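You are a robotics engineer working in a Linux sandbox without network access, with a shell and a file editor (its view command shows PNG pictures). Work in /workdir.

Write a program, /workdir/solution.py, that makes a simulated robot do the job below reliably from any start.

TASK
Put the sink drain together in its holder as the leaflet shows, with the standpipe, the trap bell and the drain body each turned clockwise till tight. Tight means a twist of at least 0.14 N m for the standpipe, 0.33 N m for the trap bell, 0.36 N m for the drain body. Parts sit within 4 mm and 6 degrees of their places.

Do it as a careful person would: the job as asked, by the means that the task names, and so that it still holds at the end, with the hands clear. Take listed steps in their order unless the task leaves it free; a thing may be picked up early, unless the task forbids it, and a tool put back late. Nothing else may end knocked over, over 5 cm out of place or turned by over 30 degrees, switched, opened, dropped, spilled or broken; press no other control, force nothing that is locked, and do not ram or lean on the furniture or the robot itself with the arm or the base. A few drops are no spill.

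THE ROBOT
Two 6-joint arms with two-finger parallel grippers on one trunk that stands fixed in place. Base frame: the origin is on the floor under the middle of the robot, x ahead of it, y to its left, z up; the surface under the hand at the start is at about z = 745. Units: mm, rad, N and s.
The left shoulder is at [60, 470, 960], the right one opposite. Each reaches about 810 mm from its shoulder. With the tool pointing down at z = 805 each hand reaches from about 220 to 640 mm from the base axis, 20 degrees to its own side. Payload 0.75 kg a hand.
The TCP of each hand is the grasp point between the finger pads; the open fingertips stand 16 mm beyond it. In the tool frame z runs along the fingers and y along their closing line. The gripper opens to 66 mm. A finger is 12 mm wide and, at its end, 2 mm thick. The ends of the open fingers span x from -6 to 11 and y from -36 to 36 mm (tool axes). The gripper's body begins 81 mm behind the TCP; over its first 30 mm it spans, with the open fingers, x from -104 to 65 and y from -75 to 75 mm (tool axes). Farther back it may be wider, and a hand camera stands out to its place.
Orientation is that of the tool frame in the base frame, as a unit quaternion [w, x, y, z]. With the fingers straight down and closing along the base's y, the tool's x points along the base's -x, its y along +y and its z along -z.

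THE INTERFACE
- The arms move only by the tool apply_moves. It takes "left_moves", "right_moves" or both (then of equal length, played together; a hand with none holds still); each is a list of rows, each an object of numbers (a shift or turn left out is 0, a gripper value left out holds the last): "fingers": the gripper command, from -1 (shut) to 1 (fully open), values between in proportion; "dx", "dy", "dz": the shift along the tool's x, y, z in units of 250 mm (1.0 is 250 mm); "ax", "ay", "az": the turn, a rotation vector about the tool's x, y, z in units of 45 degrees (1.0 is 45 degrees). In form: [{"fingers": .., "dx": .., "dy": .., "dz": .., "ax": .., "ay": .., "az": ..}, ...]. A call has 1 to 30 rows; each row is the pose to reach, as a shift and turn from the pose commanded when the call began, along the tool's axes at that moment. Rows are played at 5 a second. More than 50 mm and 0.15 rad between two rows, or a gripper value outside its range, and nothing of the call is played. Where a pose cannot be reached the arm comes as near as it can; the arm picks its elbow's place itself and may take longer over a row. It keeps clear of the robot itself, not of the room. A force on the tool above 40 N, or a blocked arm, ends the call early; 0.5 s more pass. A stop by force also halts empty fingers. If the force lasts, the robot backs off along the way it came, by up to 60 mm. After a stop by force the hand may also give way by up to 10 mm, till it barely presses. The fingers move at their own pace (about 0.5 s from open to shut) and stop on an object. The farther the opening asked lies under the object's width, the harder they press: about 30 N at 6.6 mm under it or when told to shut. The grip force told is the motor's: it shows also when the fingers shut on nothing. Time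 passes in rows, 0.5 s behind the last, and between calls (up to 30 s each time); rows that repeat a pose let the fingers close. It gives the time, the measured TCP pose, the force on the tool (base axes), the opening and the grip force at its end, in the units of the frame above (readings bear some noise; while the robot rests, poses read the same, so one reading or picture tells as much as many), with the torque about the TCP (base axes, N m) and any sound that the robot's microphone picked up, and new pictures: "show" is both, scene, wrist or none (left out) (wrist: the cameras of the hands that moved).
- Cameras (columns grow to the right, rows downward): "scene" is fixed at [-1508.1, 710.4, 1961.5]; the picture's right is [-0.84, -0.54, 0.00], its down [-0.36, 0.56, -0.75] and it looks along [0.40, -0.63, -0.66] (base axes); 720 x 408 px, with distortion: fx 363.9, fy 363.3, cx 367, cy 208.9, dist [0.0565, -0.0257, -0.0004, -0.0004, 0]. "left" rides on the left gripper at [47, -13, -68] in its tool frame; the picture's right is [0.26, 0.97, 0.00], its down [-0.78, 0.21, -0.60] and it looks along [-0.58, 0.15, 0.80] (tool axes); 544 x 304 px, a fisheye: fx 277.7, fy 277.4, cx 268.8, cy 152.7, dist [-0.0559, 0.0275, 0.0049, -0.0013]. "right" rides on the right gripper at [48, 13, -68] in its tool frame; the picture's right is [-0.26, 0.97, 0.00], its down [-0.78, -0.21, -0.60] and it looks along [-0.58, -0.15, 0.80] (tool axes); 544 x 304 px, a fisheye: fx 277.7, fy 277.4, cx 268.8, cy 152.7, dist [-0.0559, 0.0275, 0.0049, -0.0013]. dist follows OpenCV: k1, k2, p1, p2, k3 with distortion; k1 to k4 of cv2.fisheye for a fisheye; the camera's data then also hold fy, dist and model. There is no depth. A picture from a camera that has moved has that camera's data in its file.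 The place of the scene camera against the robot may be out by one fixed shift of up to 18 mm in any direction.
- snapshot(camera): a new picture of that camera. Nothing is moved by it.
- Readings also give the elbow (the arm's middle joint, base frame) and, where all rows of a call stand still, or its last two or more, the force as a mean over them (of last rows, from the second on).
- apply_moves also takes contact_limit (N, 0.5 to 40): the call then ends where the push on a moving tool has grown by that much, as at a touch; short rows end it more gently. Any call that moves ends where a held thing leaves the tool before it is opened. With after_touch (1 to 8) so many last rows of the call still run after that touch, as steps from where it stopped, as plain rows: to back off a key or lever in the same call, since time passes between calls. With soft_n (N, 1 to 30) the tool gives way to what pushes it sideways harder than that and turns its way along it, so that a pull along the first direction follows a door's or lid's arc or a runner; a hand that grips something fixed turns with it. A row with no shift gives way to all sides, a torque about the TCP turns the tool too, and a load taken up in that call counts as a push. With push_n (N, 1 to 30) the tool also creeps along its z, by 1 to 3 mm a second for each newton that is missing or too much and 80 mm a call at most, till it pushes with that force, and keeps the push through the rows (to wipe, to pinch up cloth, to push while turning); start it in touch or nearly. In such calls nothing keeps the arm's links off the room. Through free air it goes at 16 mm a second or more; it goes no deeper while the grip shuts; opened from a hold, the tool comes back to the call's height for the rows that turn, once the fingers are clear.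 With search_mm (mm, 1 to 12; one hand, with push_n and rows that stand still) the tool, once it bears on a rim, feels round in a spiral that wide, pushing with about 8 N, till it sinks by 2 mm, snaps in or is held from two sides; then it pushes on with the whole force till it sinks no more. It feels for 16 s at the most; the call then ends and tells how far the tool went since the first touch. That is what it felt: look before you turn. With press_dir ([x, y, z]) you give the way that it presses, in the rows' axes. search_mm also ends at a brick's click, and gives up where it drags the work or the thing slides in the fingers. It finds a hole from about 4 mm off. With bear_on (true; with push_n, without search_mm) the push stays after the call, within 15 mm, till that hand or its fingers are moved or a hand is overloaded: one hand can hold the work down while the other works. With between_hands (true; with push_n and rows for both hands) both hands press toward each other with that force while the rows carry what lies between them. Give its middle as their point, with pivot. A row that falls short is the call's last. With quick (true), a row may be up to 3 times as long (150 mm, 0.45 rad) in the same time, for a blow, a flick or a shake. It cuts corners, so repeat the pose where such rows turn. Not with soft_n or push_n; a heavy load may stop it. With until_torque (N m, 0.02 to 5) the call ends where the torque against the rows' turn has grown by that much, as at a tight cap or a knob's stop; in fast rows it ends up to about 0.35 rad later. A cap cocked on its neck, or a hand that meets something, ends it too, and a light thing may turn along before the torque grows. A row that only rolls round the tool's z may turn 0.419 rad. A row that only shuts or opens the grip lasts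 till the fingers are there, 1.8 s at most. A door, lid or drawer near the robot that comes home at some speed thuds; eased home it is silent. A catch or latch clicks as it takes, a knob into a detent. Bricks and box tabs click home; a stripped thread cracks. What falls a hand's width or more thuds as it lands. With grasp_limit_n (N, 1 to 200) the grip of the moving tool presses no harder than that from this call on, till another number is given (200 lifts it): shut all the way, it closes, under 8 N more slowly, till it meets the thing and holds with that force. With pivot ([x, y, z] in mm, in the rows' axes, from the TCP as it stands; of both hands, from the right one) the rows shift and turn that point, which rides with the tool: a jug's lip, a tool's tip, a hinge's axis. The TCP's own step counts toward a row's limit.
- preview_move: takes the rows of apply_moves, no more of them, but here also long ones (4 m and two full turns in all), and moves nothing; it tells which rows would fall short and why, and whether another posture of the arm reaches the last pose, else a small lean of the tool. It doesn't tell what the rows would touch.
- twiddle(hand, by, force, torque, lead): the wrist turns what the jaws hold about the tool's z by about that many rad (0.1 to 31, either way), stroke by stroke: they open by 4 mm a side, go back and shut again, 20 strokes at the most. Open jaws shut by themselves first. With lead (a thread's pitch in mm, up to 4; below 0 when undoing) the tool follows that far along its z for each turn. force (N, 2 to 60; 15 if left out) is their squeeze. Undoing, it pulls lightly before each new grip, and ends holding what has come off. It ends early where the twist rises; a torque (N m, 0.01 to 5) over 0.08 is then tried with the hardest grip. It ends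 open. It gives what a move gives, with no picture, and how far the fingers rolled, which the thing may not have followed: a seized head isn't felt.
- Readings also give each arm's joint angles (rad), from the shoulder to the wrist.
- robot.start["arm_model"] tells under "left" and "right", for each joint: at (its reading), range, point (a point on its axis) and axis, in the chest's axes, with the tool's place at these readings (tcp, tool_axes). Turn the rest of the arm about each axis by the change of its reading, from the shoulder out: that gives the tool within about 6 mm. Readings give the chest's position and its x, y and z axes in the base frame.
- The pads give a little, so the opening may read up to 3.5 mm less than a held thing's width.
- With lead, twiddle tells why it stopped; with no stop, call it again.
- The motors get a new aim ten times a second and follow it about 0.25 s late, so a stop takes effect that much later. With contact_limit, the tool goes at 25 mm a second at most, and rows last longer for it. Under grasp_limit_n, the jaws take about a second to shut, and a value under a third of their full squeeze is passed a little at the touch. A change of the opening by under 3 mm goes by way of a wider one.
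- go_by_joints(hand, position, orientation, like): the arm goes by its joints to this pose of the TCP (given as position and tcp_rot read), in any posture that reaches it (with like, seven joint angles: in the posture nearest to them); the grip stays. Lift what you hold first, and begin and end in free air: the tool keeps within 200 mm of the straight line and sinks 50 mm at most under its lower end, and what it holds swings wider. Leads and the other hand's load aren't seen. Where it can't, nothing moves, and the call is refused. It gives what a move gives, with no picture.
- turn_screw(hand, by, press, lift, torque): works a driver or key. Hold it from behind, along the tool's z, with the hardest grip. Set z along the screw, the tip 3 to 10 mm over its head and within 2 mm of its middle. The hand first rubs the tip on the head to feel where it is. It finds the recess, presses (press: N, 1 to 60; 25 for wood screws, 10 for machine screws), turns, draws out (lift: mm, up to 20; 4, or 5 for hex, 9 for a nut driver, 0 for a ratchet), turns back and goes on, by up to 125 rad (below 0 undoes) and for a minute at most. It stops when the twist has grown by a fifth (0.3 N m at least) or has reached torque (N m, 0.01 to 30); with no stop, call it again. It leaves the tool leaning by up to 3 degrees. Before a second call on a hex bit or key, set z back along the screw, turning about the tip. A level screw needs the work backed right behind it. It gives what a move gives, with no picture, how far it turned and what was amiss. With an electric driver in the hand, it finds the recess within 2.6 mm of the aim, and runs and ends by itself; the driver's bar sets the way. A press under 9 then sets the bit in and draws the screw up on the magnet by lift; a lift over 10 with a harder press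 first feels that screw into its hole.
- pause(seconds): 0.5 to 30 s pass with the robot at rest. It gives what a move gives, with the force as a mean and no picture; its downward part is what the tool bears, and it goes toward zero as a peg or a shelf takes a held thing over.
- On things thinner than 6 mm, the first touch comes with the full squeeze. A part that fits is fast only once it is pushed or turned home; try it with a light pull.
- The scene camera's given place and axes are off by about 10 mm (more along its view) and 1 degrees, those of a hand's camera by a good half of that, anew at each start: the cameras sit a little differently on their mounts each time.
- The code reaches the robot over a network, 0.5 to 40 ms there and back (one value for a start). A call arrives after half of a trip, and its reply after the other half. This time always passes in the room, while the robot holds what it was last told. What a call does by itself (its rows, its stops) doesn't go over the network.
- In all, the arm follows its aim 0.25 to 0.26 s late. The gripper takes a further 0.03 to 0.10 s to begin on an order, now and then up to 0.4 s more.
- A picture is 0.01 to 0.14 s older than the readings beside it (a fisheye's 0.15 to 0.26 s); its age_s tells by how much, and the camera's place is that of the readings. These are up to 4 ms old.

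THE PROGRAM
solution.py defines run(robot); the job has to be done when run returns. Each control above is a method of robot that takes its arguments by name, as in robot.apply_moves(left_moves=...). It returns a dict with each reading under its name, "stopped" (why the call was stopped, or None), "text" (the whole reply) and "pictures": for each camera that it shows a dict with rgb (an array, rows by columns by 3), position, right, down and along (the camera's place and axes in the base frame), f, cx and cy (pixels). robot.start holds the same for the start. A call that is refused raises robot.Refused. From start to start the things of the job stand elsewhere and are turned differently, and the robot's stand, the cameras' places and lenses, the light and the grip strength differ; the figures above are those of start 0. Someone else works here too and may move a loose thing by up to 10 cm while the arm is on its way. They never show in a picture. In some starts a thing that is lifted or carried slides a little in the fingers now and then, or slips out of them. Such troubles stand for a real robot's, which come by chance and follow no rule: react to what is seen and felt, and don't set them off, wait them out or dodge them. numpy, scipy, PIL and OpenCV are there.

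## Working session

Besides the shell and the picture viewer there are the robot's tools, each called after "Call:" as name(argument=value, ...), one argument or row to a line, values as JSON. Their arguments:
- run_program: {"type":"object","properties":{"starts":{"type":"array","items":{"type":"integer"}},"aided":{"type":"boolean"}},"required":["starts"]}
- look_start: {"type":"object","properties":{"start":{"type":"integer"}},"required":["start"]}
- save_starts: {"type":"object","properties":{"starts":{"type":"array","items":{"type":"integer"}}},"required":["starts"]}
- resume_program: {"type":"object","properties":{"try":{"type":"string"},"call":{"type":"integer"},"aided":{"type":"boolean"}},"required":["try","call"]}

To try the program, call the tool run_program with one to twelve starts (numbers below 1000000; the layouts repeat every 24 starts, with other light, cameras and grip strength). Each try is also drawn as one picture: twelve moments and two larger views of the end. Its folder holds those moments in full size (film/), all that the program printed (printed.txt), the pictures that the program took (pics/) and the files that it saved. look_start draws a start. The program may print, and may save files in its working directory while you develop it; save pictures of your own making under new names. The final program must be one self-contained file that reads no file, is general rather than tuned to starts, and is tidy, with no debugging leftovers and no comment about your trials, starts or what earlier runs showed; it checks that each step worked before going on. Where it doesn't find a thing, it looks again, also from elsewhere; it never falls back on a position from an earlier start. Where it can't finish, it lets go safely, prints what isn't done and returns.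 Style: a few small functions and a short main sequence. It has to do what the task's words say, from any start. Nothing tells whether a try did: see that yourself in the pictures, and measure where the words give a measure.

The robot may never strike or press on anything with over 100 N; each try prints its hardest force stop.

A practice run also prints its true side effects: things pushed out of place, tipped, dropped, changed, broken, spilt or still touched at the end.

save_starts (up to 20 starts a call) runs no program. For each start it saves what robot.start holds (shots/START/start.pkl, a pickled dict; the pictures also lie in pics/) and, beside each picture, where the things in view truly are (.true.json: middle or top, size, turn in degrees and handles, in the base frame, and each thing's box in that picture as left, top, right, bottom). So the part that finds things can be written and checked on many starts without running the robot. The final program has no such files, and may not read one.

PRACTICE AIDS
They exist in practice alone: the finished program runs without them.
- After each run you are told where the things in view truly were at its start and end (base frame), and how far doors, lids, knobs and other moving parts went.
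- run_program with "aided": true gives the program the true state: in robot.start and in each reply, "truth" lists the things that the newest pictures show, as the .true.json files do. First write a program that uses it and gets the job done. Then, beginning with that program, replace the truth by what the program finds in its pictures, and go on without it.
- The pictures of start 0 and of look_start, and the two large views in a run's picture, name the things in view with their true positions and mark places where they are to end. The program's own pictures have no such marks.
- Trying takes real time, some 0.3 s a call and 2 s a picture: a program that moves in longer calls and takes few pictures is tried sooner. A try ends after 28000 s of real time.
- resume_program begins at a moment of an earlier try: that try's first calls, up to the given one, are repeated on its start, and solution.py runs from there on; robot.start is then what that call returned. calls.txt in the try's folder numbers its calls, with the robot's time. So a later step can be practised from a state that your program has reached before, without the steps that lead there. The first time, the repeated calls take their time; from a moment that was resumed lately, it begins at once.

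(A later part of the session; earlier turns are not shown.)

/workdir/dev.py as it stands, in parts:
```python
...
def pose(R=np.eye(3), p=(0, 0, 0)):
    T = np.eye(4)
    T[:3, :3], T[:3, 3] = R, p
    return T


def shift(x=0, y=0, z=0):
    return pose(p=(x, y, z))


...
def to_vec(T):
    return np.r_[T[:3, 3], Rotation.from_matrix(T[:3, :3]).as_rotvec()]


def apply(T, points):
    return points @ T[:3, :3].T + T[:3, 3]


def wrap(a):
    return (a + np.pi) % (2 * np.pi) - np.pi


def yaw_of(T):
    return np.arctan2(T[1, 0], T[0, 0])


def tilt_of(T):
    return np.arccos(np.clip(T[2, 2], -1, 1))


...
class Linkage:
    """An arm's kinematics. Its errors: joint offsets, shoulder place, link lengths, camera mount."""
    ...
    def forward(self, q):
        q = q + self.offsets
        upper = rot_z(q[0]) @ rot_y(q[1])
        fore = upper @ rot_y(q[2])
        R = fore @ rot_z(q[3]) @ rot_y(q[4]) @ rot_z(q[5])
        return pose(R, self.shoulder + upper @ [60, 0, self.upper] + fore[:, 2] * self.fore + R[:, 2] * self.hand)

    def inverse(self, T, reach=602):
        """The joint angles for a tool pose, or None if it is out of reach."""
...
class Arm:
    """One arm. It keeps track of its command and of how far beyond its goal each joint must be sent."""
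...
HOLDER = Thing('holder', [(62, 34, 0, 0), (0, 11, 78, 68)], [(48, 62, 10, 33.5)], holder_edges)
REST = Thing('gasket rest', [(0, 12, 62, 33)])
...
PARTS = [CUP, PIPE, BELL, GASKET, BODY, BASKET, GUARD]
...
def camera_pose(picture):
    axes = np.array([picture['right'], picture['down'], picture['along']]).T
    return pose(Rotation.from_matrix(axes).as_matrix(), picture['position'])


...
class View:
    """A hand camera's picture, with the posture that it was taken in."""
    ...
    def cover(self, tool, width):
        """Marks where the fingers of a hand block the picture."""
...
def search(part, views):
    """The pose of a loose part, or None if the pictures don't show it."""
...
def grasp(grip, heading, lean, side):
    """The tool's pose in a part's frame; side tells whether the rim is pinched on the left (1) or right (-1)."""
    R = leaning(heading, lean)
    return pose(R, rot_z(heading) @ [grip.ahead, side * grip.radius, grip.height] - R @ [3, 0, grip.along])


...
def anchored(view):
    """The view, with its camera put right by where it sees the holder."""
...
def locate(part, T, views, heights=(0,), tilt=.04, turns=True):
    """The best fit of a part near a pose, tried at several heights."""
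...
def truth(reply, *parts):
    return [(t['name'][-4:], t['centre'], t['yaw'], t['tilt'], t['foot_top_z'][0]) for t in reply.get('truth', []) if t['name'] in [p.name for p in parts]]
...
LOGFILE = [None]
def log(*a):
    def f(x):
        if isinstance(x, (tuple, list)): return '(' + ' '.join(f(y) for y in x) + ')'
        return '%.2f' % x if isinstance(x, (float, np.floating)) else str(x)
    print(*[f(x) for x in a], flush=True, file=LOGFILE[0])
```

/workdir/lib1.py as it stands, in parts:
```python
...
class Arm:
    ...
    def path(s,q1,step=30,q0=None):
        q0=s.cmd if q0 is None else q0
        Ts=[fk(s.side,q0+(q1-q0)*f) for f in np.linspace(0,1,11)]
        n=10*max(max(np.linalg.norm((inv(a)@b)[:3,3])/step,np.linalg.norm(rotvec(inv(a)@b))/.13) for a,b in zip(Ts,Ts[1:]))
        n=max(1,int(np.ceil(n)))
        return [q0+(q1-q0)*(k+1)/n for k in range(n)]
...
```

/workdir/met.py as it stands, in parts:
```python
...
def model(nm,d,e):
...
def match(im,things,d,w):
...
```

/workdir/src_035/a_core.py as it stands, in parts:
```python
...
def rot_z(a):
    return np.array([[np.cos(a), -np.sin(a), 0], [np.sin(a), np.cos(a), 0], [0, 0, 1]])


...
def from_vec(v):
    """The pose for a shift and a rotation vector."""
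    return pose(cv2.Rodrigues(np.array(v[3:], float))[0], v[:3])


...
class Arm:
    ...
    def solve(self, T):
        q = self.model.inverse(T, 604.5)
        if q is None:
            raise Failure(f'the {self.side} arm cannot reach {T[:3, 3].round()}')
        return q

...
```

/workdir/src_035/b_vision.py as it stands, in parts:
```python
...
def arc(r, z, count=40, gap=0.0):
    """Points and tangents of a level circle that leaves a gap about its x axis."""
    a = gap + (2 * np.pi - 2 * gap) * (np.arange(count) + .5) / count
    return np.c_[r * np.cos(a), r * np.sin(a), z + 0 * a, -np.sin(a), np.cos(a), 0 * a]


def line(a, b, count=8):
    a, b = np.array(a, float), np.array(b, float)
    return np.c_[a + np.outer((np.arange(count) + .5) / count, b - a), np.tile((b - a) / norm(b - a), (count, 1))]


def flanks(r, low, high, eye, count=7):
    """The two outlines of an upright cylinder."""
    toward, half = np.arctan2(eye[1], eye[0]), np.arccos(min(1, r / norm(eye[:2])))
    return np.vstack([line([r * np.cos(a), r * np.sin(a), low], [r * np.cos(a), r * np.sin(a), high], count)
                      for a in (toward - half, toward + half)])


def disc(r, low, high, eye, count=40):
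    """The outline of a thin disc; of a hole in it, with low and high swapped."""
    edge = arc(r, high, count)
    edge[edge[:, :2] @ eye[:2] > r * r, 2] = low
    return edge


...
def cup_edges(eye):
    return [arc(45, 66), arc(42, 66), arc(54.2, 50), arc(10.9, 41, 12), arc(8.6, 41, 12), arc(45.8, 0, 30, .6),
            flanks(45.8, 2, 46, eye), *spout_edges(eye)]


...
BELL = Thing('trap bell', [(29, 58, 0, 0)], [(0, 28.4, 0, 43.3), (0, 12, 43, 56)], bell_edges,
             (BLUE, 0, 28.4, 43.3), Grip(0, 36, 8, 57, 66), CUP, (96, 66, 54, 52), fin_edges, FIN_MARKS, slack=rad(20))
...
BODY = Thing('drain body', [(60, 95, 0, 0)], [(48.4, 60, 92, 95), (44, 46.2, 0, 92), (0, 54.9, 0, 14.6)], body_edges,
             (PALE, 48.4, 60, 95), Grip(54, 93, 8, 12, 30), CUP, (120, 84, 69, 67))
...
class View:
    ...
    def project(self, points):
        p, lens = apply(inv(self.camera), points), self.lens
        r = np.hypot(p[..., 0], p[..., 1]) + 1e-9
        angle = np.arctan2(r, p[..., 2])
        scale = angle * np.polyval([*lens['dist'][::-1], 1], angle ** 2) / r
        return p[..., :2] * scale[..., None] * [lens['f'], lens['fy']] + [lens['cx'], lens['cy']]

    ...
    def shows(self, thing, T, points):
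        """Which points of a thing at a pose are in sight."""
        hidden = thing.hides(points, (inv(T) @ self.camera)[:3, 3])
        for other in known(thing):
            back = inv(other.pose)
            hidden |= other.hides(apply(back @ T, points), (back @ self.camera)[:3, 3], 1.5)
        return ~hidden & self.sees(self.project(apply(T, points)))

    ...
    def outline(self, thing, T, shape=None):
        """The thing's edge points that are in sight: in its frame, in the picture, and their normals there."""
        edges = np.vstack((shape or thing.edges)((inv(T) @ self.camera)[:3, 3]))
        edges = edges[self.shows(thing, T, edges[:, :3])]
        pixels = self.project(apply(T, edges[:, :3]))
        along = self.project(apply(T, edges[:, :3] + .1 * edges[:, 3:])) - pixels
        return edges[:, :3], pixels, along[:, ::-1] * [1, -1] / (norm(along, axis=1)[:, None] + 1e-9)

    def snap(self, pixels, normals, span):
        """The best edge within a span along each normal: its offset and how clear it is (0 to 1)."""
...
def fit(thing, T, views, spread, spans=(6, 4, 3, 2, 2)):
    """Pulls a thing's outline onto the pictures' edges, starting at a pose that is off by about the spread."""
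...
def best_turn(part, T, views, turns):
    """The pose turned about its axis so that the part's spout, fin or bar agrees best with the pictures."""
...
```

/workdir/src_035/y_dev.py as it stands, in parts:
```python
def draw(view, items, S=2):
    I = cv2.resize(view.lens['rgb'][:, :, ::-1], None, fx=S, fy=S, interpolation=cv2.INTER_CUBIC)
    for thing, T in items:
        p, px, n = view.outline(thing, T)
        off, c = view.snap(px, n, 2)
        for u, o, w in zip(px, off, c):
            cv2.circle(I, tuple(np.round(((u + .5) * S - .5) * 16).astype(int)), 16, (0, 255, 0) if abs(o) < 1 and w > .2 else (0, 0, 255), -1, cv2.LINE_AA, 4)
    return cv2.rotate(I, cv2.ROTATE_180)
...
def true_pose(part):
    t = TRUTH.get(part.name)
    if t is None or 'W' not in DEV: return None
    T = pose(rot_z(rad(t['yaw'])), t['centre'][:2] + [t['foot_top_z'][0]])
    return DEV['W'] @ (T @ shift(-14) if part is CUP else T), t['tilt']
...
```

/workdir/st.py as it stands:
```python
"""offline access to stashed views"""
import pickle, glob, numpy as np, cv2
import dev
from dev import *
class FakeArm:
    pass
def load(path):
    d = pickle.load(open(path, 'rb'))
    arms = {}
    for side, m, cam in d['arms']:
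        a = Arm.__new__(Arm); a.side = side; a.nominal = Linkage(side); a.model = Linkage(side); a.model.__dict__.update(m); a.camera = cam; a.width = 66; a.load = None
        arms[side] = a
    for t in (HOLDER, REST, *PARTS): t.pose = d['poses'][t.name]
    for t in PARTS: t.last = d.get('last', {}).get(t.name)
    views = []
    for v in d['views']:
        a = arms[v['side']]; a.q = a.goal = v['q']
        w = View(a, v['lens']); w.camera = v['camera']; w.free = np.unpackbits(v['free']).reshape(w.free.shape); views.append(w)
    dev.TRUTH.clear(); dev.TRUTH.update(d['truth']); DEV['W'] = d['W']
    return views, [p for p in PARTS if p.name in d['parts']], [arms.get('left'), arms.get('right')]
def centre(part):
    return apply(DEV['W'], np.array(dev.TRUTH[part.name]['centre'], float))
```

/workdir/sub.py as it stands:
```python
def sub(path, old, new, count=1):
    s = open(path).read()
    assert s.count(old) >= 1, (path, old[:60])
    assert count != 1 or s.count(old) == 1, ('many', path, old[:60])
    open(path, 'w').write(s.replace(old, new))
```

```bash
cd /workdir; cat > hv.py <<'E'
"""rebuilds near/held views of a run from pics + log + checkpoints"""
import re, glob, json, pickle, os, time, numpy as np, cv2
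import dev
from dev import *
LOGFILE[0] = open('/dev/null', 'w')
def arms_of(ck):
    n, A, P, extra = pickle.load(open(ck, 'rb')); arms = {}
    for d in A:
        a = Arm.__new__(Arm); a.__dict__.update(d); a.nominal = Linkage(a.side); a.model = Linkage(a.side); a.model.__dict__.update(d['model']); arms[a.side] = a
    for t, p in zip((HOLDER, REST, *PARTS), P): t.pose = p
    return arms
def view(d, n, arms, width=66):
    f = [f for f in glob.glob(f'{d}/pics/{n:03d}_*.png')][0]; side = f.split('_')[-1][:-4]
    lens = json.load(open(f[:-4] + '.json')); lens['rgb'] = cv2.imread(f)[:, :, ::-1].copy(); a = arms[side]
    T = camera_pose(lens) @ inv(a.camera)
    q = a.nominal.inverse(T, 606)
    if q is None:
        q = min((least_squares(lambda q: to_vec(inv(T) @ a.nominal.forward(q)) * [1, 1, 1, 200, 200, 200], [s * -.8, .8, .8, 0, 1, r]) for s in (1, -1) for r in (-1.5, 0, 1.5)), key=lambda r: r.cost).x
    a.q = a.goal = q; a.width = width
    return View(a, lens)
def cases(run, name, kind='held', starts=None):
    """yields (start, k, part, views, guess, truth(xy centre, foot z), true yaw, true tilt, logged estimate error)"""
    part = [p for p in PARTS if p.name.endswith(name)][0]
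    for d in sorted(glob.glob(f'/workdir/runs/{run}_start*')):
        s = int(d.split('start')[1])
        if starts and s not in starts: continue
        step = None; k = 0; prev = []
        for l in open(d + '/log.txt'):
            if l.startswith('STEP'): step = l.split()[1]
            if l.startswith('PLAN'):
                lean = rad(180 - float(re.findall(r'\[(.*?)\]', l)[1].split()[0])); k = 0; prev = []
            if l.startswith(f'  {kind} {part.name}') and 'ERR' in l:
                arms = arms_of(glob.glob(f'{d}/ck_{step}_*.pkl')[0]); n = int(l.split('#')[1]); part.pose = None
                est = np.array(re.search(r'\[(.*?)\]', l).group(1).split(), float) + HOLDER.pose[:3, 3]
                err = np.array(re.search(r'ERR \[(.*?)\]', l).group(1).split(), float)
                yerr = float(re.search(r'yaw (\S+)', l).group(1)); tilt = float(re.search(r'truetilt (\S+)', l).group(1))
                if kind == 'near':
                    prev.append(view(d, n, arms, part.grip.opening if prev else 66))
                    yield s, k, part, prev[:], shift(*(est - err)), est - err, yerr, tilt, err
                else:
                    width = float(re.search(r'\) (\S+) \[', l).group(1))
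                    own = view(d, n - 1, arms, width); tool = own.arm.tool; across = view(d, n, arms); across.cover(tool, width)
                    G = [tool @ inv(grasp(part.grip, h, lean, side)) for h in rad(part.grip.headings) for side in ((1, -1) if part.grip.radius else (0,))]
                    guess = min(G, key=lambda T: norm(T[:2, 3] - est[:2]) + 10 * abs(wrap(yaw_of(T) - yaw_of(HOLDER.pose))))
                    own.tool = tool
                    yield s, k, part, [own, anchored(across)], guess, est - err, yerr, tilt, err
                k += 1
def miss(part, T, true):
    mid = apply(T, np.array([0, 0, part.bulk[0][1] / 2])); low = apply(T, part.hull)[:, 2].min()
    return np.r_[mid[:2], low] - true
E
cat > /tmp/e.py <<'E'
import sys; sys.path.insert(0,'/workdir')
from hv import *
for s,k,part,views,guess,true,yerr,tilt,err in cases('035','body'):
    t0=time.process_time()
    f=locate(part,guess,views,(0,-4,-8,4),.08,False)
    print(s,k,'q%.2f'%f.quality,f.count,miss(part,f.pose,true),'tilt %.1f'%np.degrees(tilt_of(f.pose)),tilt,'%.2fs'%(time.process_time()-t0))
E
python3 /tmp/e.py
```

```text
Traceback (most recent call last):
  File "/tmp/e.py", line 3, in <module>
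    for s,k,part,views,guess,true,yerr,tilt,err in cases('035','body'):
                                                   ~~~~~^^^^^^^^^^^^^^
  File "/workdir/hv.py", line 42, in cases
    own = view(d, n - 1, arms, width); tool = own.arm.tool; across = view(d, n, arms); across.cover(tool, width)
                                                                     ~~~~^^^^^^^^^^^^
  File "/workdir/hv.py", line 13, in view
    f = [f for f in glob.glob(f'{d}/pics/{n:03d}_*.png')][0]; side = f.split('_')[-1][:-4]
        ~~~~~~~~~~~~~~~~~~~~~~~~~~~~~~~~~~~~~~~~~~~~~~~~~^^^
IndexError: list index out of range
```

```bash
cd /workdir; ls runs/035_start48/pics | grep png | sed 's/.png//; s/_left/l/; s/_right/r/' | tr '\n' ' '; echo; grep -E "held|near|inspect" runs/035_start48/log.txt | sed 's/.*#//' | tr '\n' ' '
```

```text
000l 000r 000_scene 008l 010l 013l 015l 018l 020l 023l 025l 028l 030l 034r 037r 040r 042r 045r 048r 051r 053r 056r 059r 063l 066l 068l 072r 075r 077r 082l 086l 098l 099r 101l 102r 116l 119r 123r 128r 133l 136r 140l 142l 144l 148r 150r 152r 156r 161r 172r 173l 175r 177l 185r 189l 320r 324l 327l 331l 343l 344r 346l 347r 360l 363r 377r 380l 400r 403l 406r 410r 421r 422l 425r 426l 434r 438l 441r 444r 454r 455l 460r 461l 469r 472l 505r 509l 512r 516r 525r 526l 528r 529l 542r 545l 548l 552l 564l 565r 567l 568r 580l 583r 
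62 66 76 79 93 96 100 124 128 139 142 153 276 279 283 295 298 313 329 351 354 358 369 373 384 387 390 401 406 417 452 455 459 469 472 487 490 494 506 509 524 
```

```bash
cd /workdir; python3 - <<'E'
from sub import sub
sub('hv.py', """def view(d, n, arms, width=66):
    f = [f for f in glob.glob(f'{d}/pics/{n:03d}_*.png')][0]; side""", """def matches(d):
    if not os.path.exists(d + '/match.json'):
        small = lambda I: cv2.resize(I, (68, 38), interpolation=cv2.INTER_AREA).astype(float).ravel()
        P = [f for f in sorted(glob.glob(d + '/pics/*.png')) if 'scene' not in f]; S = np.array([small(cv2.imread(f)) for f in P]); M = {'near': [], 'held': []}
        for j in sorted(glob.glob(d + '/d*_*.jpg')):
            kind = os.path.basename(j).split('_')[1]
            if kind in M: M[kind].append(P[norm(S - small(cv2.imread(j)[::-1, ::-1].copy()), axis=1).argmin()])
        json.dump(M, open(d + '/match.json', 'w'))
    return json.load(open(d + '/match.json'))
def view(f, arms, width=66):
    side""")
sub('hv.py', "step = None; k = 0; prev = []", "step = None; k = 0; prev = []; M = matches(d)[kind]; at = -1")
sub('hv.py', "            if l.startswith('PLAN'):", "            at += l.startswith(f'  {kind} ')\n            if l.startswith('PLAN'):")
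sub('hv.py', "view(d, n, arms, part.grip", "view(M[at], arms, part.grip")
sub('hv.py', "view(d, n - 1, arms, width)", "view(M[2 * at], arms, width)")
sub('hv.py', "view(d, n, arms)", "view(M[2 * at + 1], arms)")
E
python3 /tmp/e.py
```

```text
48 0 q0.86 166 [0.26 0.65 1.32] tilt 1.8 2.0 0.15s
48 1 q0.84 165 [0.05 0.67 0.19] tilt 0.3 0.0 0.19s
49 0 q0.64 176 [-0.09  1.72  1.74] tilt 1.4 2.0 0.17s
49 1 q0.63 175 [-0.01  0.53  0.27] tilt 0.2 0.0 0.18s
50 0 q0.74 155 [-0.28  1.05  1.7 ] tilt 0.7 1.0 0.17s
50 1 q0.69 155 [-0.29  1.56  0.98] tilt 0.2 0.0 0.18s
51 0 q0.69 154 [ 0.24 -1.32 -0.74] tilt 0.9 1.0 0.18s
51 1 q0.73 152 [-0.12 -0.66 -0.88] tilt 0.5 0.0 0.18s
52 0 q0.48 169 [ 9.68 -4.01 15.61] tilt 0.3 11.0 0.21s
52 1 q0.50 164 [ 6.25 -0.75  8.45] tilt 0.6 6.0 0.17s
53 0 q0.82 149 [ 0.24 -0.15 -0.49] tilt 1.3 1.0 0.19s
53 1 q0.84 148 [-1.44 -0.18  0.19] tilt 0.2 0.0 0.19s
53 0 q0.68 123 [-1.01 -0.73  0.09] tilt 0.8 1.0 0.18s
53 1 q0.69 123 [ 0.04 -0.62 -0.16] tilt 0.6 0.0 0.18s
54 0 q0.40 146 [ 7.92 -4.61 19.92] tilt 0.7 12.0 0.18s
54 1 q0.49 147 [ 5.52 -3.58  5.68] tilt 1.8 6.0 0.18s
55 0 q0.84 136 [-0.72  0.08  0.52] tilt 0.7 1.0 0.13s
55 1 q0.86 135 [0.09 0.22 0.5 ] tilt 0.5 1.0 0.19s
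56 0 q0.45 106 [-0.93  6.84  9.12] tilt 2.6 8.0 0.18s
56 1 q0.82 167 [ 0.09 -0.53  0.84] tilt 4.3 4.0 0.19s
57 0 q0.74 166 [ 0.14 -1.31 -0.66] tilt 1.1 1.0 0.19s
57 1 q0.83 164 [-0.42 -1.28  0.08] tilt 0.3 1.0 0.19s
58 0 q0.79 172 [ 0.5  -0.16  0.14] tilt 0.3 0.0 0.19s
58 1 q0.75 169 [ 0.31  0.46 -0.01] tilt 0.3 1.0 0.17s
59 0 q0.77 174 [ 0.57 -0.94  0.15] tilt 0.8 1.0 0.18s
59 1 q0.84 173 [ 0.29 -0.71 -0.44] tilt 0.3 0.0 0.18s
```

```bash
cd /workdir; cat > dims.py <<'E'
from hv import *
import st
def gather(run, name):
    out = []
    for kind in 'near', 'held':
        for s, k, part, views, guess, true, yerr, tilt, err in cases(run, name, kind):
            if kind == 'near' and k == 0 or tilt > 3: continue
            if kind == 'near' and part.key: guess = best_turn(part, fit(part, guess, views, [4, 4, 3, .004, .004, .001]).pose, views, np.arange(0, part.period, rad(3)))
            f = locate(part, guess, views, (0, -4, 4), .004 if kind == 'near' else .04)
            out.append((kind, s, views, f.pose, [t.pose for t in (HOLDER, REST, *PARTS)], true))
    for f in sorted(glob.glob(f'/workdir/runs/{run}_start*/s*_inspect_*{name}.pkl')):
        views, (part,), _ = st.load(f); T, tilt = true_pose(part); part.pose = None
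        if tilt < 2: out.append(('inspect', int(f.split('start')[1].split('/')[0]), views, T, [t.pose for t in (HOLDER, REST, *PARTS)], T[:3, 3]))
    return part, out
def tune(part, data, make, p, rounds=4, spans=(3, 2)):
    p = np.array(p, float); small = np.array([.1, .1, .1, .001, .001, .001]); poses = [d[3] for d in data]
    for it in range(rounds):
        H = np.eye(len(p)) * 5; g = np.zeros(len(p)); Q = {}
        part.edges = lambda eye: make(p, eye)
        for i, (kind, s, views, _, P, true) in enumerate(data):
            for t, q in zip((HOLDER, REST, *PARTS), P): t.pose = q
            spread = np.array([2, 2, 2, .03, .03, .02] if kind == 'held' else [2, 2, .7, .002, .002, .02])
            f = fit(part, poses[i], views, spread, spans); T = poses[i] = f.pose; Q.setdefault(kind, []).append(f.quality)
            rows = []
            for v in views:
                eye = (inv(T) @ v.camera)[:3, 3]; E = np.vstack(make(p, eye)); keep = v.shows(part, T, E[:, :3])
                pts, px, n = v.outline(part, T); off, clear = v.snap(px, n, spans[-1])
                J = [((v.project(apply(T @ from_vec(d), pts)) - px) * n).sum(1) / d.sum() for d in np.diag(small)]
                for d in np.eye(len(p)) * .01:
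                    E2 = np.vstack(make(p + d, eye)); J.append(((v.project(apply(T, E2[keep, :3])) - px) * n).sum(1) / .01 if E2.shape == E.shape else 0 * off)
                J = np.clip(np.transpose(J), -1e3, 1e3); J[:, 6:] *= abs(J[:, 6:]) < 10
                rows.append(np.c_[J, off, clear / (1 + off ** 2) ** 2])
            R = np.vstack(rows); J, off, w = R[:, :-2], R[:, -2], R[:, -1]; A = J.T * w @ J; b = J.T * w @ off
            A[:6, :6] += np.diag(1 / spread ** 2); K = A[6:, :6] @ inv(A[:6, :6]); H += A[6:, 6:] - K @ A[:6, 6:]; g += b[6:] - K @ b[:6]
        print(it, p.round(2), {k: round(float(np.mean(v)), 3) for k, v in Q.items()}, flush=True)
        p = p + 1.5 * np.linalg.solve(H, g)
    return p, poses
E
cat > /tmp/f.py <<'E'
import sys; sys.path.insert(0,'/workdir')
from dims import *
part,data=gather('035','bell')
def make(p,eye):
    r,zn,rf,zf,rb,w,L,top=p
    near=arc(r,zn,36); far=arc(rf,zf,36); m=near[:,:2]@eye[:2]>0
    ring=np.where(m[:,None],near,far)
    return [ring,arc(rb,0,36),flanks(r,0,41,eye),*[line([-19,y,top],[19,y,top]) for y in(-w,w)],*[line([x,-3,top],[x,3,top],2) for x in (-L,L)]]
p,poses=tune(part,data,make,[28.4,42.5,27.5,44,28.4,3,20,58],8)
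out=[draw(v,[(part,T)]) for d,T in list(zip(data,poses))[14:24:4] for v in d[2]]
cv2.imwrite('/workdir/v/a.png',cv2.resize(np.vstack([np.hstack(out[i:i+2]) for i in (0,2)]),None,fx=.9,fy=.9))
E
python3 /tmp/f.py
```

```text
0 [28.4 42.5 27.5 44.  28.4  3.  20.  58. ] {'near': 0.706, 'held': 0.621, 'inspect': 0.66}
1 [28.57 42.91 27.84 43.47 28.82  2.87 19.9  57.84] {'near': 0.76, 'held': 0.649, 'inspect': 0.75}
2 [28.72 43.31 28.01 43.1  29.05  2.82 19.81 57.69] {'near': 0.78, 'held': 0.656, 'inspect': 0.8}
3 [28.81 43.66 28.1  42.87 29.14  2.8  19.72 57.59] {'near': 0.798, 'held': 0.668, 'inspect': 0.829}
4 [28.88 43.9  28.09 42.78 29.19  2.79 19.6  57.44] {'near': 0.796, 'held': 0.679, 'inspect': 0.846}
5 [28.92 44.05 28.24 42.38 29.2   2.78 19.51 57.33] {'near': 0.8, 'held': 0.69, 'inspect': 0.85}
6 [28.96 44.12 28.38 41.93 29.22  2.77 19.45 57.23] {'near': 0.812, 'held': 0.7, 'inspect': 0.847}
7 [28.98 44.14 28.49 41.49 29.23  2.77 19.4  57.14] {'near': 0.812, 'held': 0.696, 'inspect': 0.846}
```

View /workdir/v/a.png

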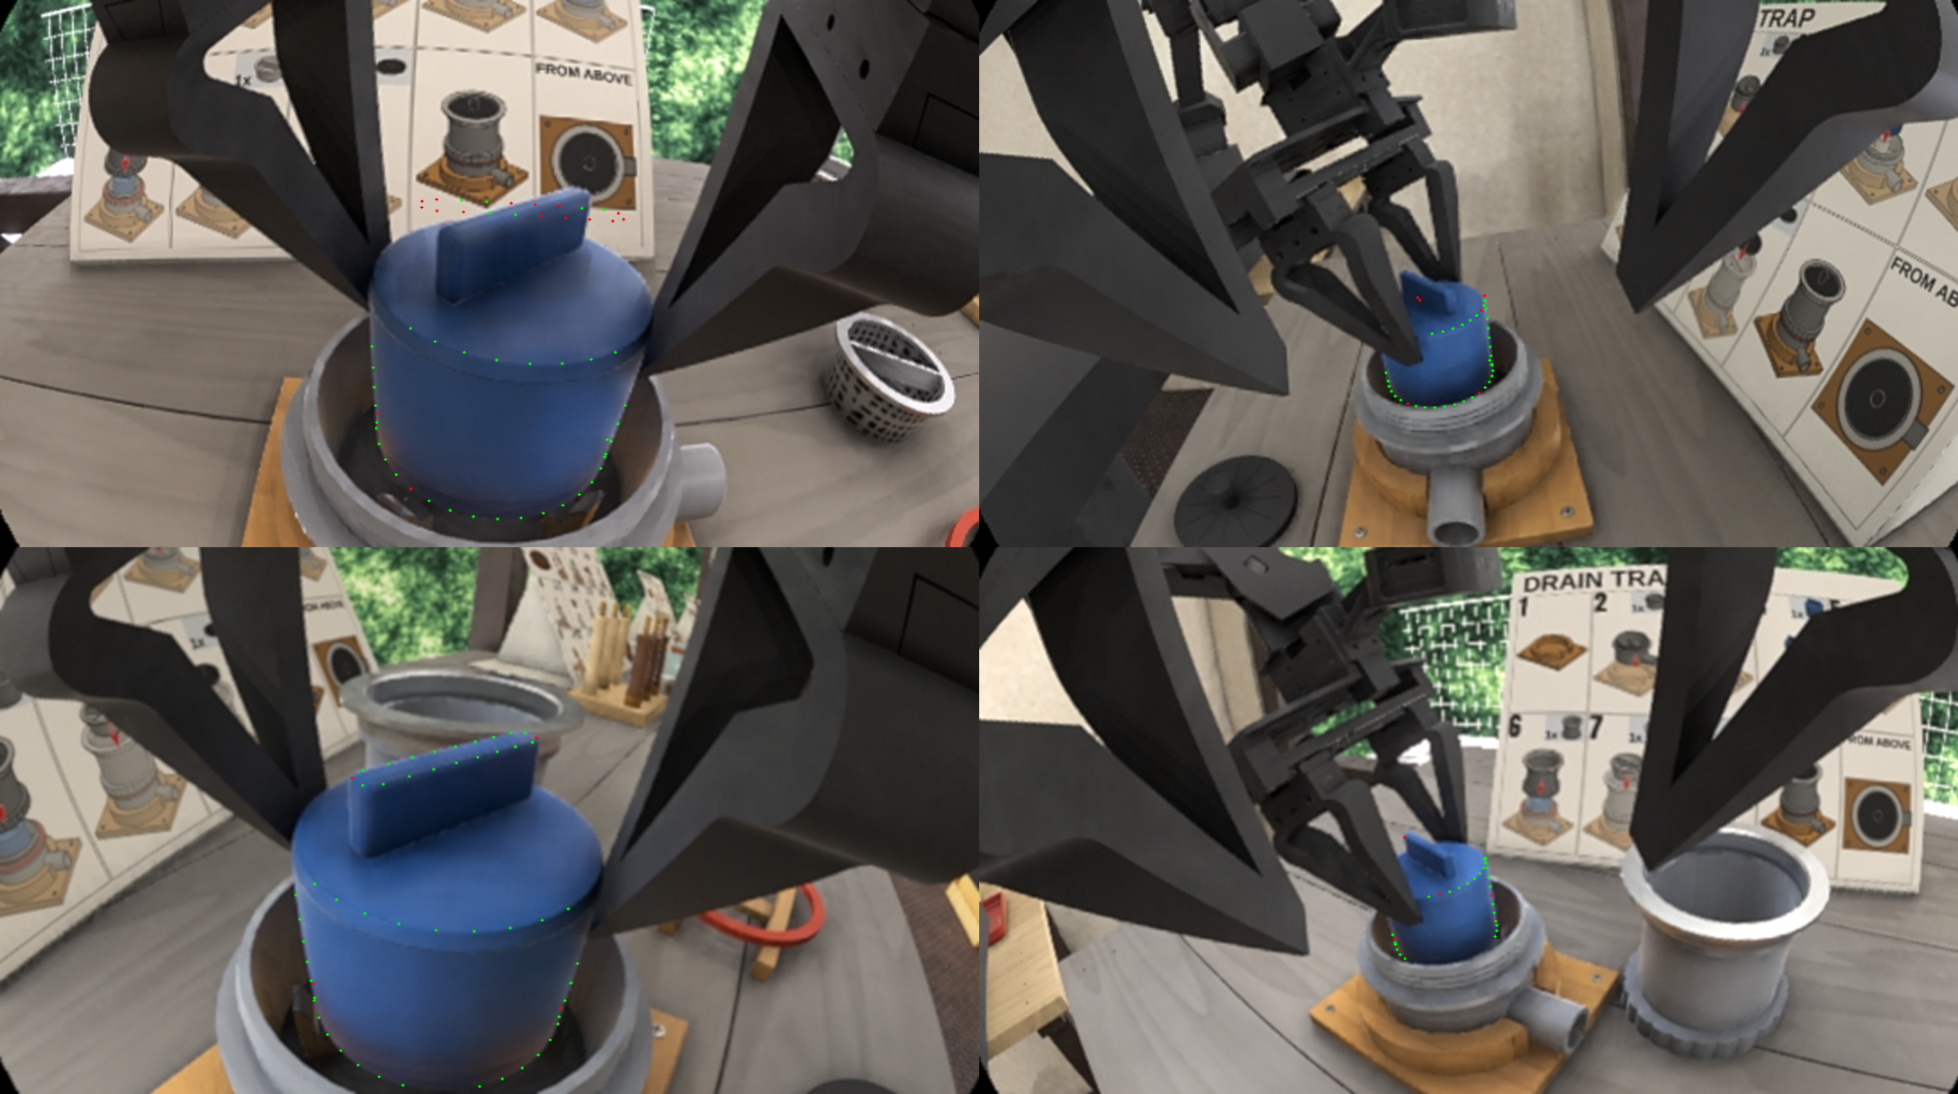

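```bash
cd /workdir; python3 - <<'E'
from sub import sub
sub('dims.py', "if kind == 'near' and part.key: guess", "if (kind == 'near' or part is BELL) and part.key: guess")
sub('/tmp/f.py', "part,data=gather('035','bell')", "BELL.tubes=[(0,28.4,0,40),(0,26,40,43),(0,12,43,56)]\npart,data=gather('035','bell')")
sub('/tmp/f.py', "[28.4,42.5,27.5,44,28.4,3,20,58],8", "[29,44,28.5,44,29,2.8,19.5,57.5],8")
E
python3 /tmp/f.py
```

```text
0 [29.  44.  28.5 44.  29.   2.8 19.5 57.5] {'near': 0.701, 'held': 0.664, 'inspect': 0.727}
1 [29.03 44.2  28.07 43.87 29.17  2.8  19.43 57.43] {'near': 0.778, 'held': 0.687, 'inspect': 0.805}
2 [29.02 44.27 27.92 43.61 29.2   2.8  19.38 57.34] {'near': 0.796, 'held': 0.714, 'inspect': 0.826}
3 [29.02 44.25 27.92 43.29 29.21  2.78 19.35 57.25] {'near': 0.796, 'held': 0.72, 'inspect': 0.838}
4 [29.02 44.22 27.95 43.05 29.22  2.78 19.34 57.16] {'near': 0.805, 'held': 0.725, 'inspect': 0.845}
5 [29.02 44.21 27.97 42.9  29.23  2.78 19.34 57.1 ] {'near': 0.809, 'held': 0.732, 'inspect': 0.846}
6 [29.02 44.18 27.98 42.8  29.25  2.78 19.33 57.04] {'near': 0.815, 'held': 0.727, 'inspect': 0.846}
7 [29.02 44.17 28.   42.71 29.25  2.78 19.33 57.01] {'near': 0.813, 'held': 0.733, 'inspect': 0.848}
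```

View /workdir/v/a.png

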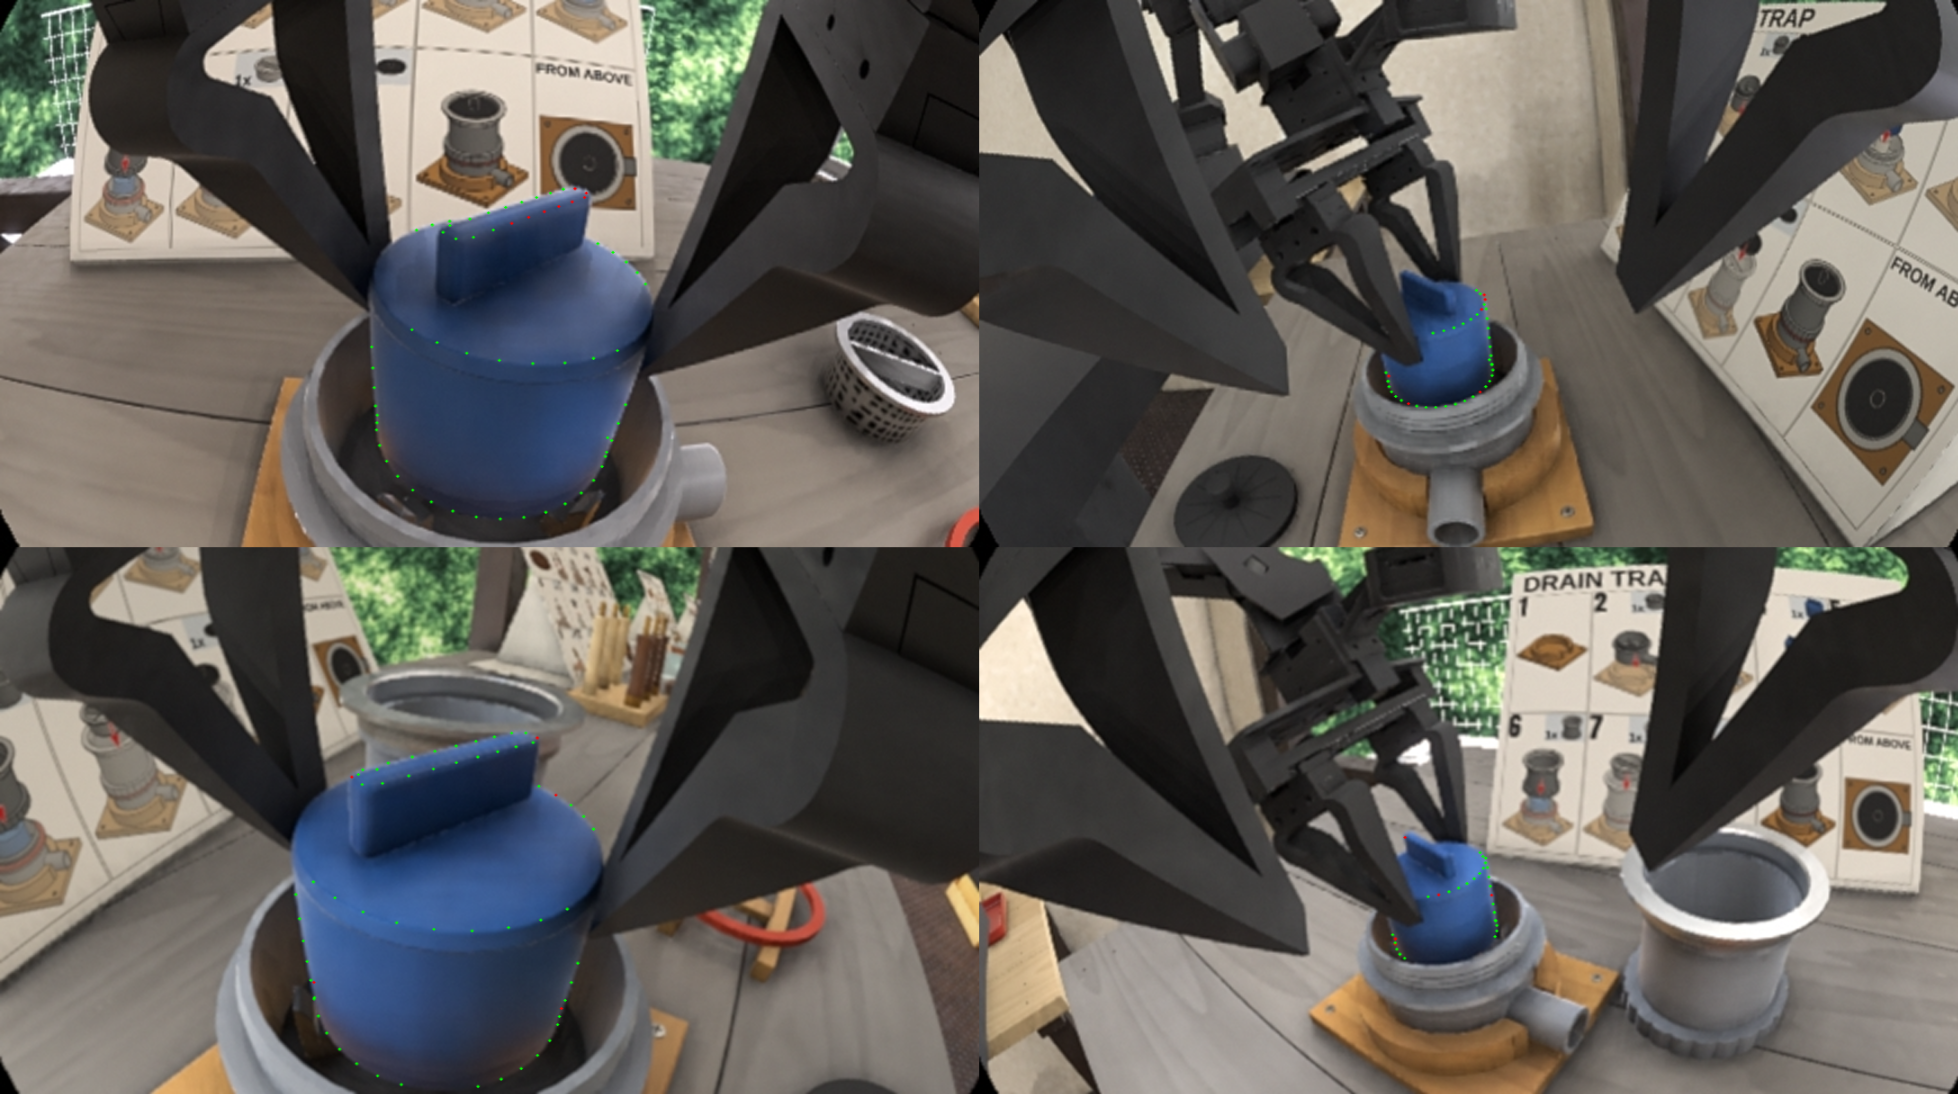

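```bash
cd /workdir; cat > /tmp/f.py <<'E'
import sys; sys.path.insert(0,'/workdir')
from dims import *
BELL.tubes=[(0,29,0,41),(0,12,41,56)]
BODY.tubes=[(48.4,60,92,95),(48.4,52,80,92),(44,46.2,0,80),(0,54.9,0,14.6)]
name=sys.argv[1]
part,data=gather('035',name)
if name=='bell':
    def make(p,eye):
        r,rt,zt,w,L,top=p
        return [arc(rt,zt,36),arc(r,0,36),flanks(r,0,41,eye),*[line([-19,y,top],[19,y,top]) for y in(-w,w)],*[line([x,-3,top],[x,3,top],2) for x in (-L,L)]]
    p0=[29,27.8,42.8,2.8,19.4,57]
if name=='guard':
    def make(p,eye):
        r,h,rk,zk,rs=p
        return [disc(r,0,h,eye,56),arc(rk,zk,20),flanks(rs,10,24,eye,3)]
    p0=[45.3,7.3,9.3,27,9.3]
if name=='cup':
    def make(p,eye):
        w,r1,z1,r2,z2,r0,z0=p
        L=[line(rot_z(a)@A,rot_z(a)@B,2) for a in rad([45,135,225,315]) for y in (-w,w) for A,B in (((r1,y,z1),(r2,y,z2)),((r0,y,z0),(r1,y,z0)))]
        return cup_edges(eye)+L
    p0=[4,29.5,47.5,34,51,24,40]
if name=='body':
    def make(p,eye):
        ro,ri,rn,zn,rb,zl=p
        return [arc(ro,95,48),arc(ri,95),arc(rn,0),arc(rn,zn,30),flanks(rb,20,76,eye,10),arc(ri,zl,20)]
    p0=[60,48.4,54.9,14.6,46.2,81]
p,poses=tune(part,data,make,p0,6)
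E={}
for d,T in zip(data,poses):
    E.setdefault(d[0],[]).append(np.r_[miss(part,T,d[5]),np.degrees(tilt_of(T))])
for k,v in E.items(): print(k,'mean',np.mean(v,0),'sd',np.std(v,0))
out=[]
for d,T in [list(zip(data,poses))[i] for i in (15,-1)]:
    for t,q in zip((HOLDER,REST,*PARTS),d[4]): t.pose=q
    out+=[draw(v,[(part,T)]) for v in d[2]]
cv2.imwrite(f'/workdir/v/{name}.png',cv2.resize(np.vstack([np.hstack(out[i:i+2]) for i in (0,2)]),None,fx=.8,fy=.8))
E
(python3 /tmp/f.py bell; python3 /tmp/f.py cup) > /tmp/r1.txt 2>&1 & (python3 /tmp/f.py guard;python3 /tmp/f.py body) > /tmp/r2.txt 2>&1; wait; cat /tmp/r1.txt /tmp/r2.txt
```

```text
0 [29.  27.8 42.8  2.8 19.4 57. ] {'near': 0.821, 'held': 0.656, 'inspect': 0.878}
1 [29.14 27.97 42.82  2.82 19.34 57.04] {'near': 0.851, 'held': 0.708, 'inspect': 0.892}
2 [29.17 28.   42.85  2.81 19.31 57.11] {'near': 0.848, 'held': 0.737, 'inspect': 0.893}
3 [29.17 28.   42.9   2.79 19.31 57.22] {'near': 0.849, 'held': 0.742, 'inspect': 0.893}
4 [29.16 28.   42.93  2.78 19.32 57.27] {'near': 0.851, 'held': 0.753, 'inspect': 0.891}
5 [29.16 28.   42.94  2.77 19.32 57.31] {'near': 0.855, 'held': 0.753, 'inspect': 0.892}
near mean [ 0.02 -0.13 -0.39  0.22] sd [0.93 0.56 0.45 0.1 ]
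held mean [-0.38  0.12 -0.22  1.51] sd [0.87 0.71 0.82 1.26]
inspect mean [-0.28 -0.11  0.48  0.07] sd [0.27 0.23 0.21 0.04]
0 [ 4.  29.5 47.5 34.  51.  24.  40. ] {'near': 0.852, 'held': 0.723, 'inspect': 0.875}
1 [ 4.03 29.81 47.1  34.29 50.62 24.   39.83] {'near': 0.884, 'held': 0.736, 'inspect': 0.893}
2 [ 4.06 30.25 46.55 34.26 50.67 24.   39.78] {'near': 0.9, 'held': 0.744, 'inspect': 0.901}
3 [ 4.08 30.51 46.29 34.15 50.78 24.   39.77] {'near': 0.9, 'held': 0.745, 'inspect': 0.906}
4 [ 4.08 30.6  46.22 34.09 50.82 24.   39.75] {'near': 0.901, 'held': 0.746, 'inspect': 0.908}
5 [ 4.08 30.62 46.2  34.06 50.84 24.   39.76] {'near': 0.901, 'held': 0.746, 'inspect': 0.91}
near mean [-0.23  0.22 -0.39  0.44] sd [0.73 0.77 0.62 0.09]
held mean [-0.29  0.4   0.56  1.01] sd [0.61 0.93 0.78 0.84]
inspect mean [-0.21  0.08 -0.71  0.44] sd [0.4  0.3  0.13 0.09]
0 [45.3  7.3  9.3 27.   9.3] {'near': 0.796, 'held': 0.824, 'inspect': 0.712}
1 [45.6   6.49  9.38 26.23  9.38] {'near': 0.807, 'held': 0.868, 'inspect': 0.741}
2 [45.72  6.12  9.42 25.82  9.45] {'near': 0.826, 'held': 0.872, 'inspect': 0.732}
3 [45.78  5.88  9.47 25.61  9.52] {'near': 0.828, 'held': 0.865, 'inspect': 0.739}
4 [45.81  5.75  9.49 25.52  9.59] {'near': 0.825, 'held': 0.864, 'inspect': 0.726}
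5 [45.81  5.7   9.5  25.47  9.63] {'near': 0.826, 'held': 0.87, 'inspect': 0.722}
near mean [-0.28 -0.37  1.11  0.18] sd [0.68 0.85 1.07 0.07]
held mean [-0.44 -0.03  0.99  0.72] sd [0.61 0.83 0.48 0.39]
inspect mean [-0.43  0.12  1.25  0.07] sd [0.48 0.38 0.37 0.03]
0 [60.  48.4 54.9 14.6 46.2 81. ] {'near': 0.849, 'held': 0.741, 'inspect': 0.806}
1 [59.86 48.34 54.83 15.01 46.03 81.37] {'near': 0.849, 'held': 0.758, 'inspect': 0.826}
2 [59.85 48.32 54.81 15.11 45.98 81.74] {'near': 0.858, 'held': 0.765, 'inspect': 0.835}
3 [59.85 48.32 54.8  15.15 45.96 81.96] {'near': 0.862, 'held': 0.767, 'inspect': 0.838}
4 [59.84 48.31 54.79 15.16 45.95 82.08] {'near': 0.862, 'held': 0.767, 'inspect': 0.843}
5 [59.84 48.31 54.79 15.16 45.95 82.14] {'near': 0.862, 'held': 0.768, 'inspect': 0.842}
near mean [-0.26  0.21 -0.11  0.23] sd [0.38 0.79 0.66 0.11]
held mean [-0.13 -0.02  0.12  0.71] sd [0.46 0.86 0.86 0.47]
inspect mean [-0.43 -0.04  0.29  0.09] sd [0.39 0.36 0.23 0.06]
```

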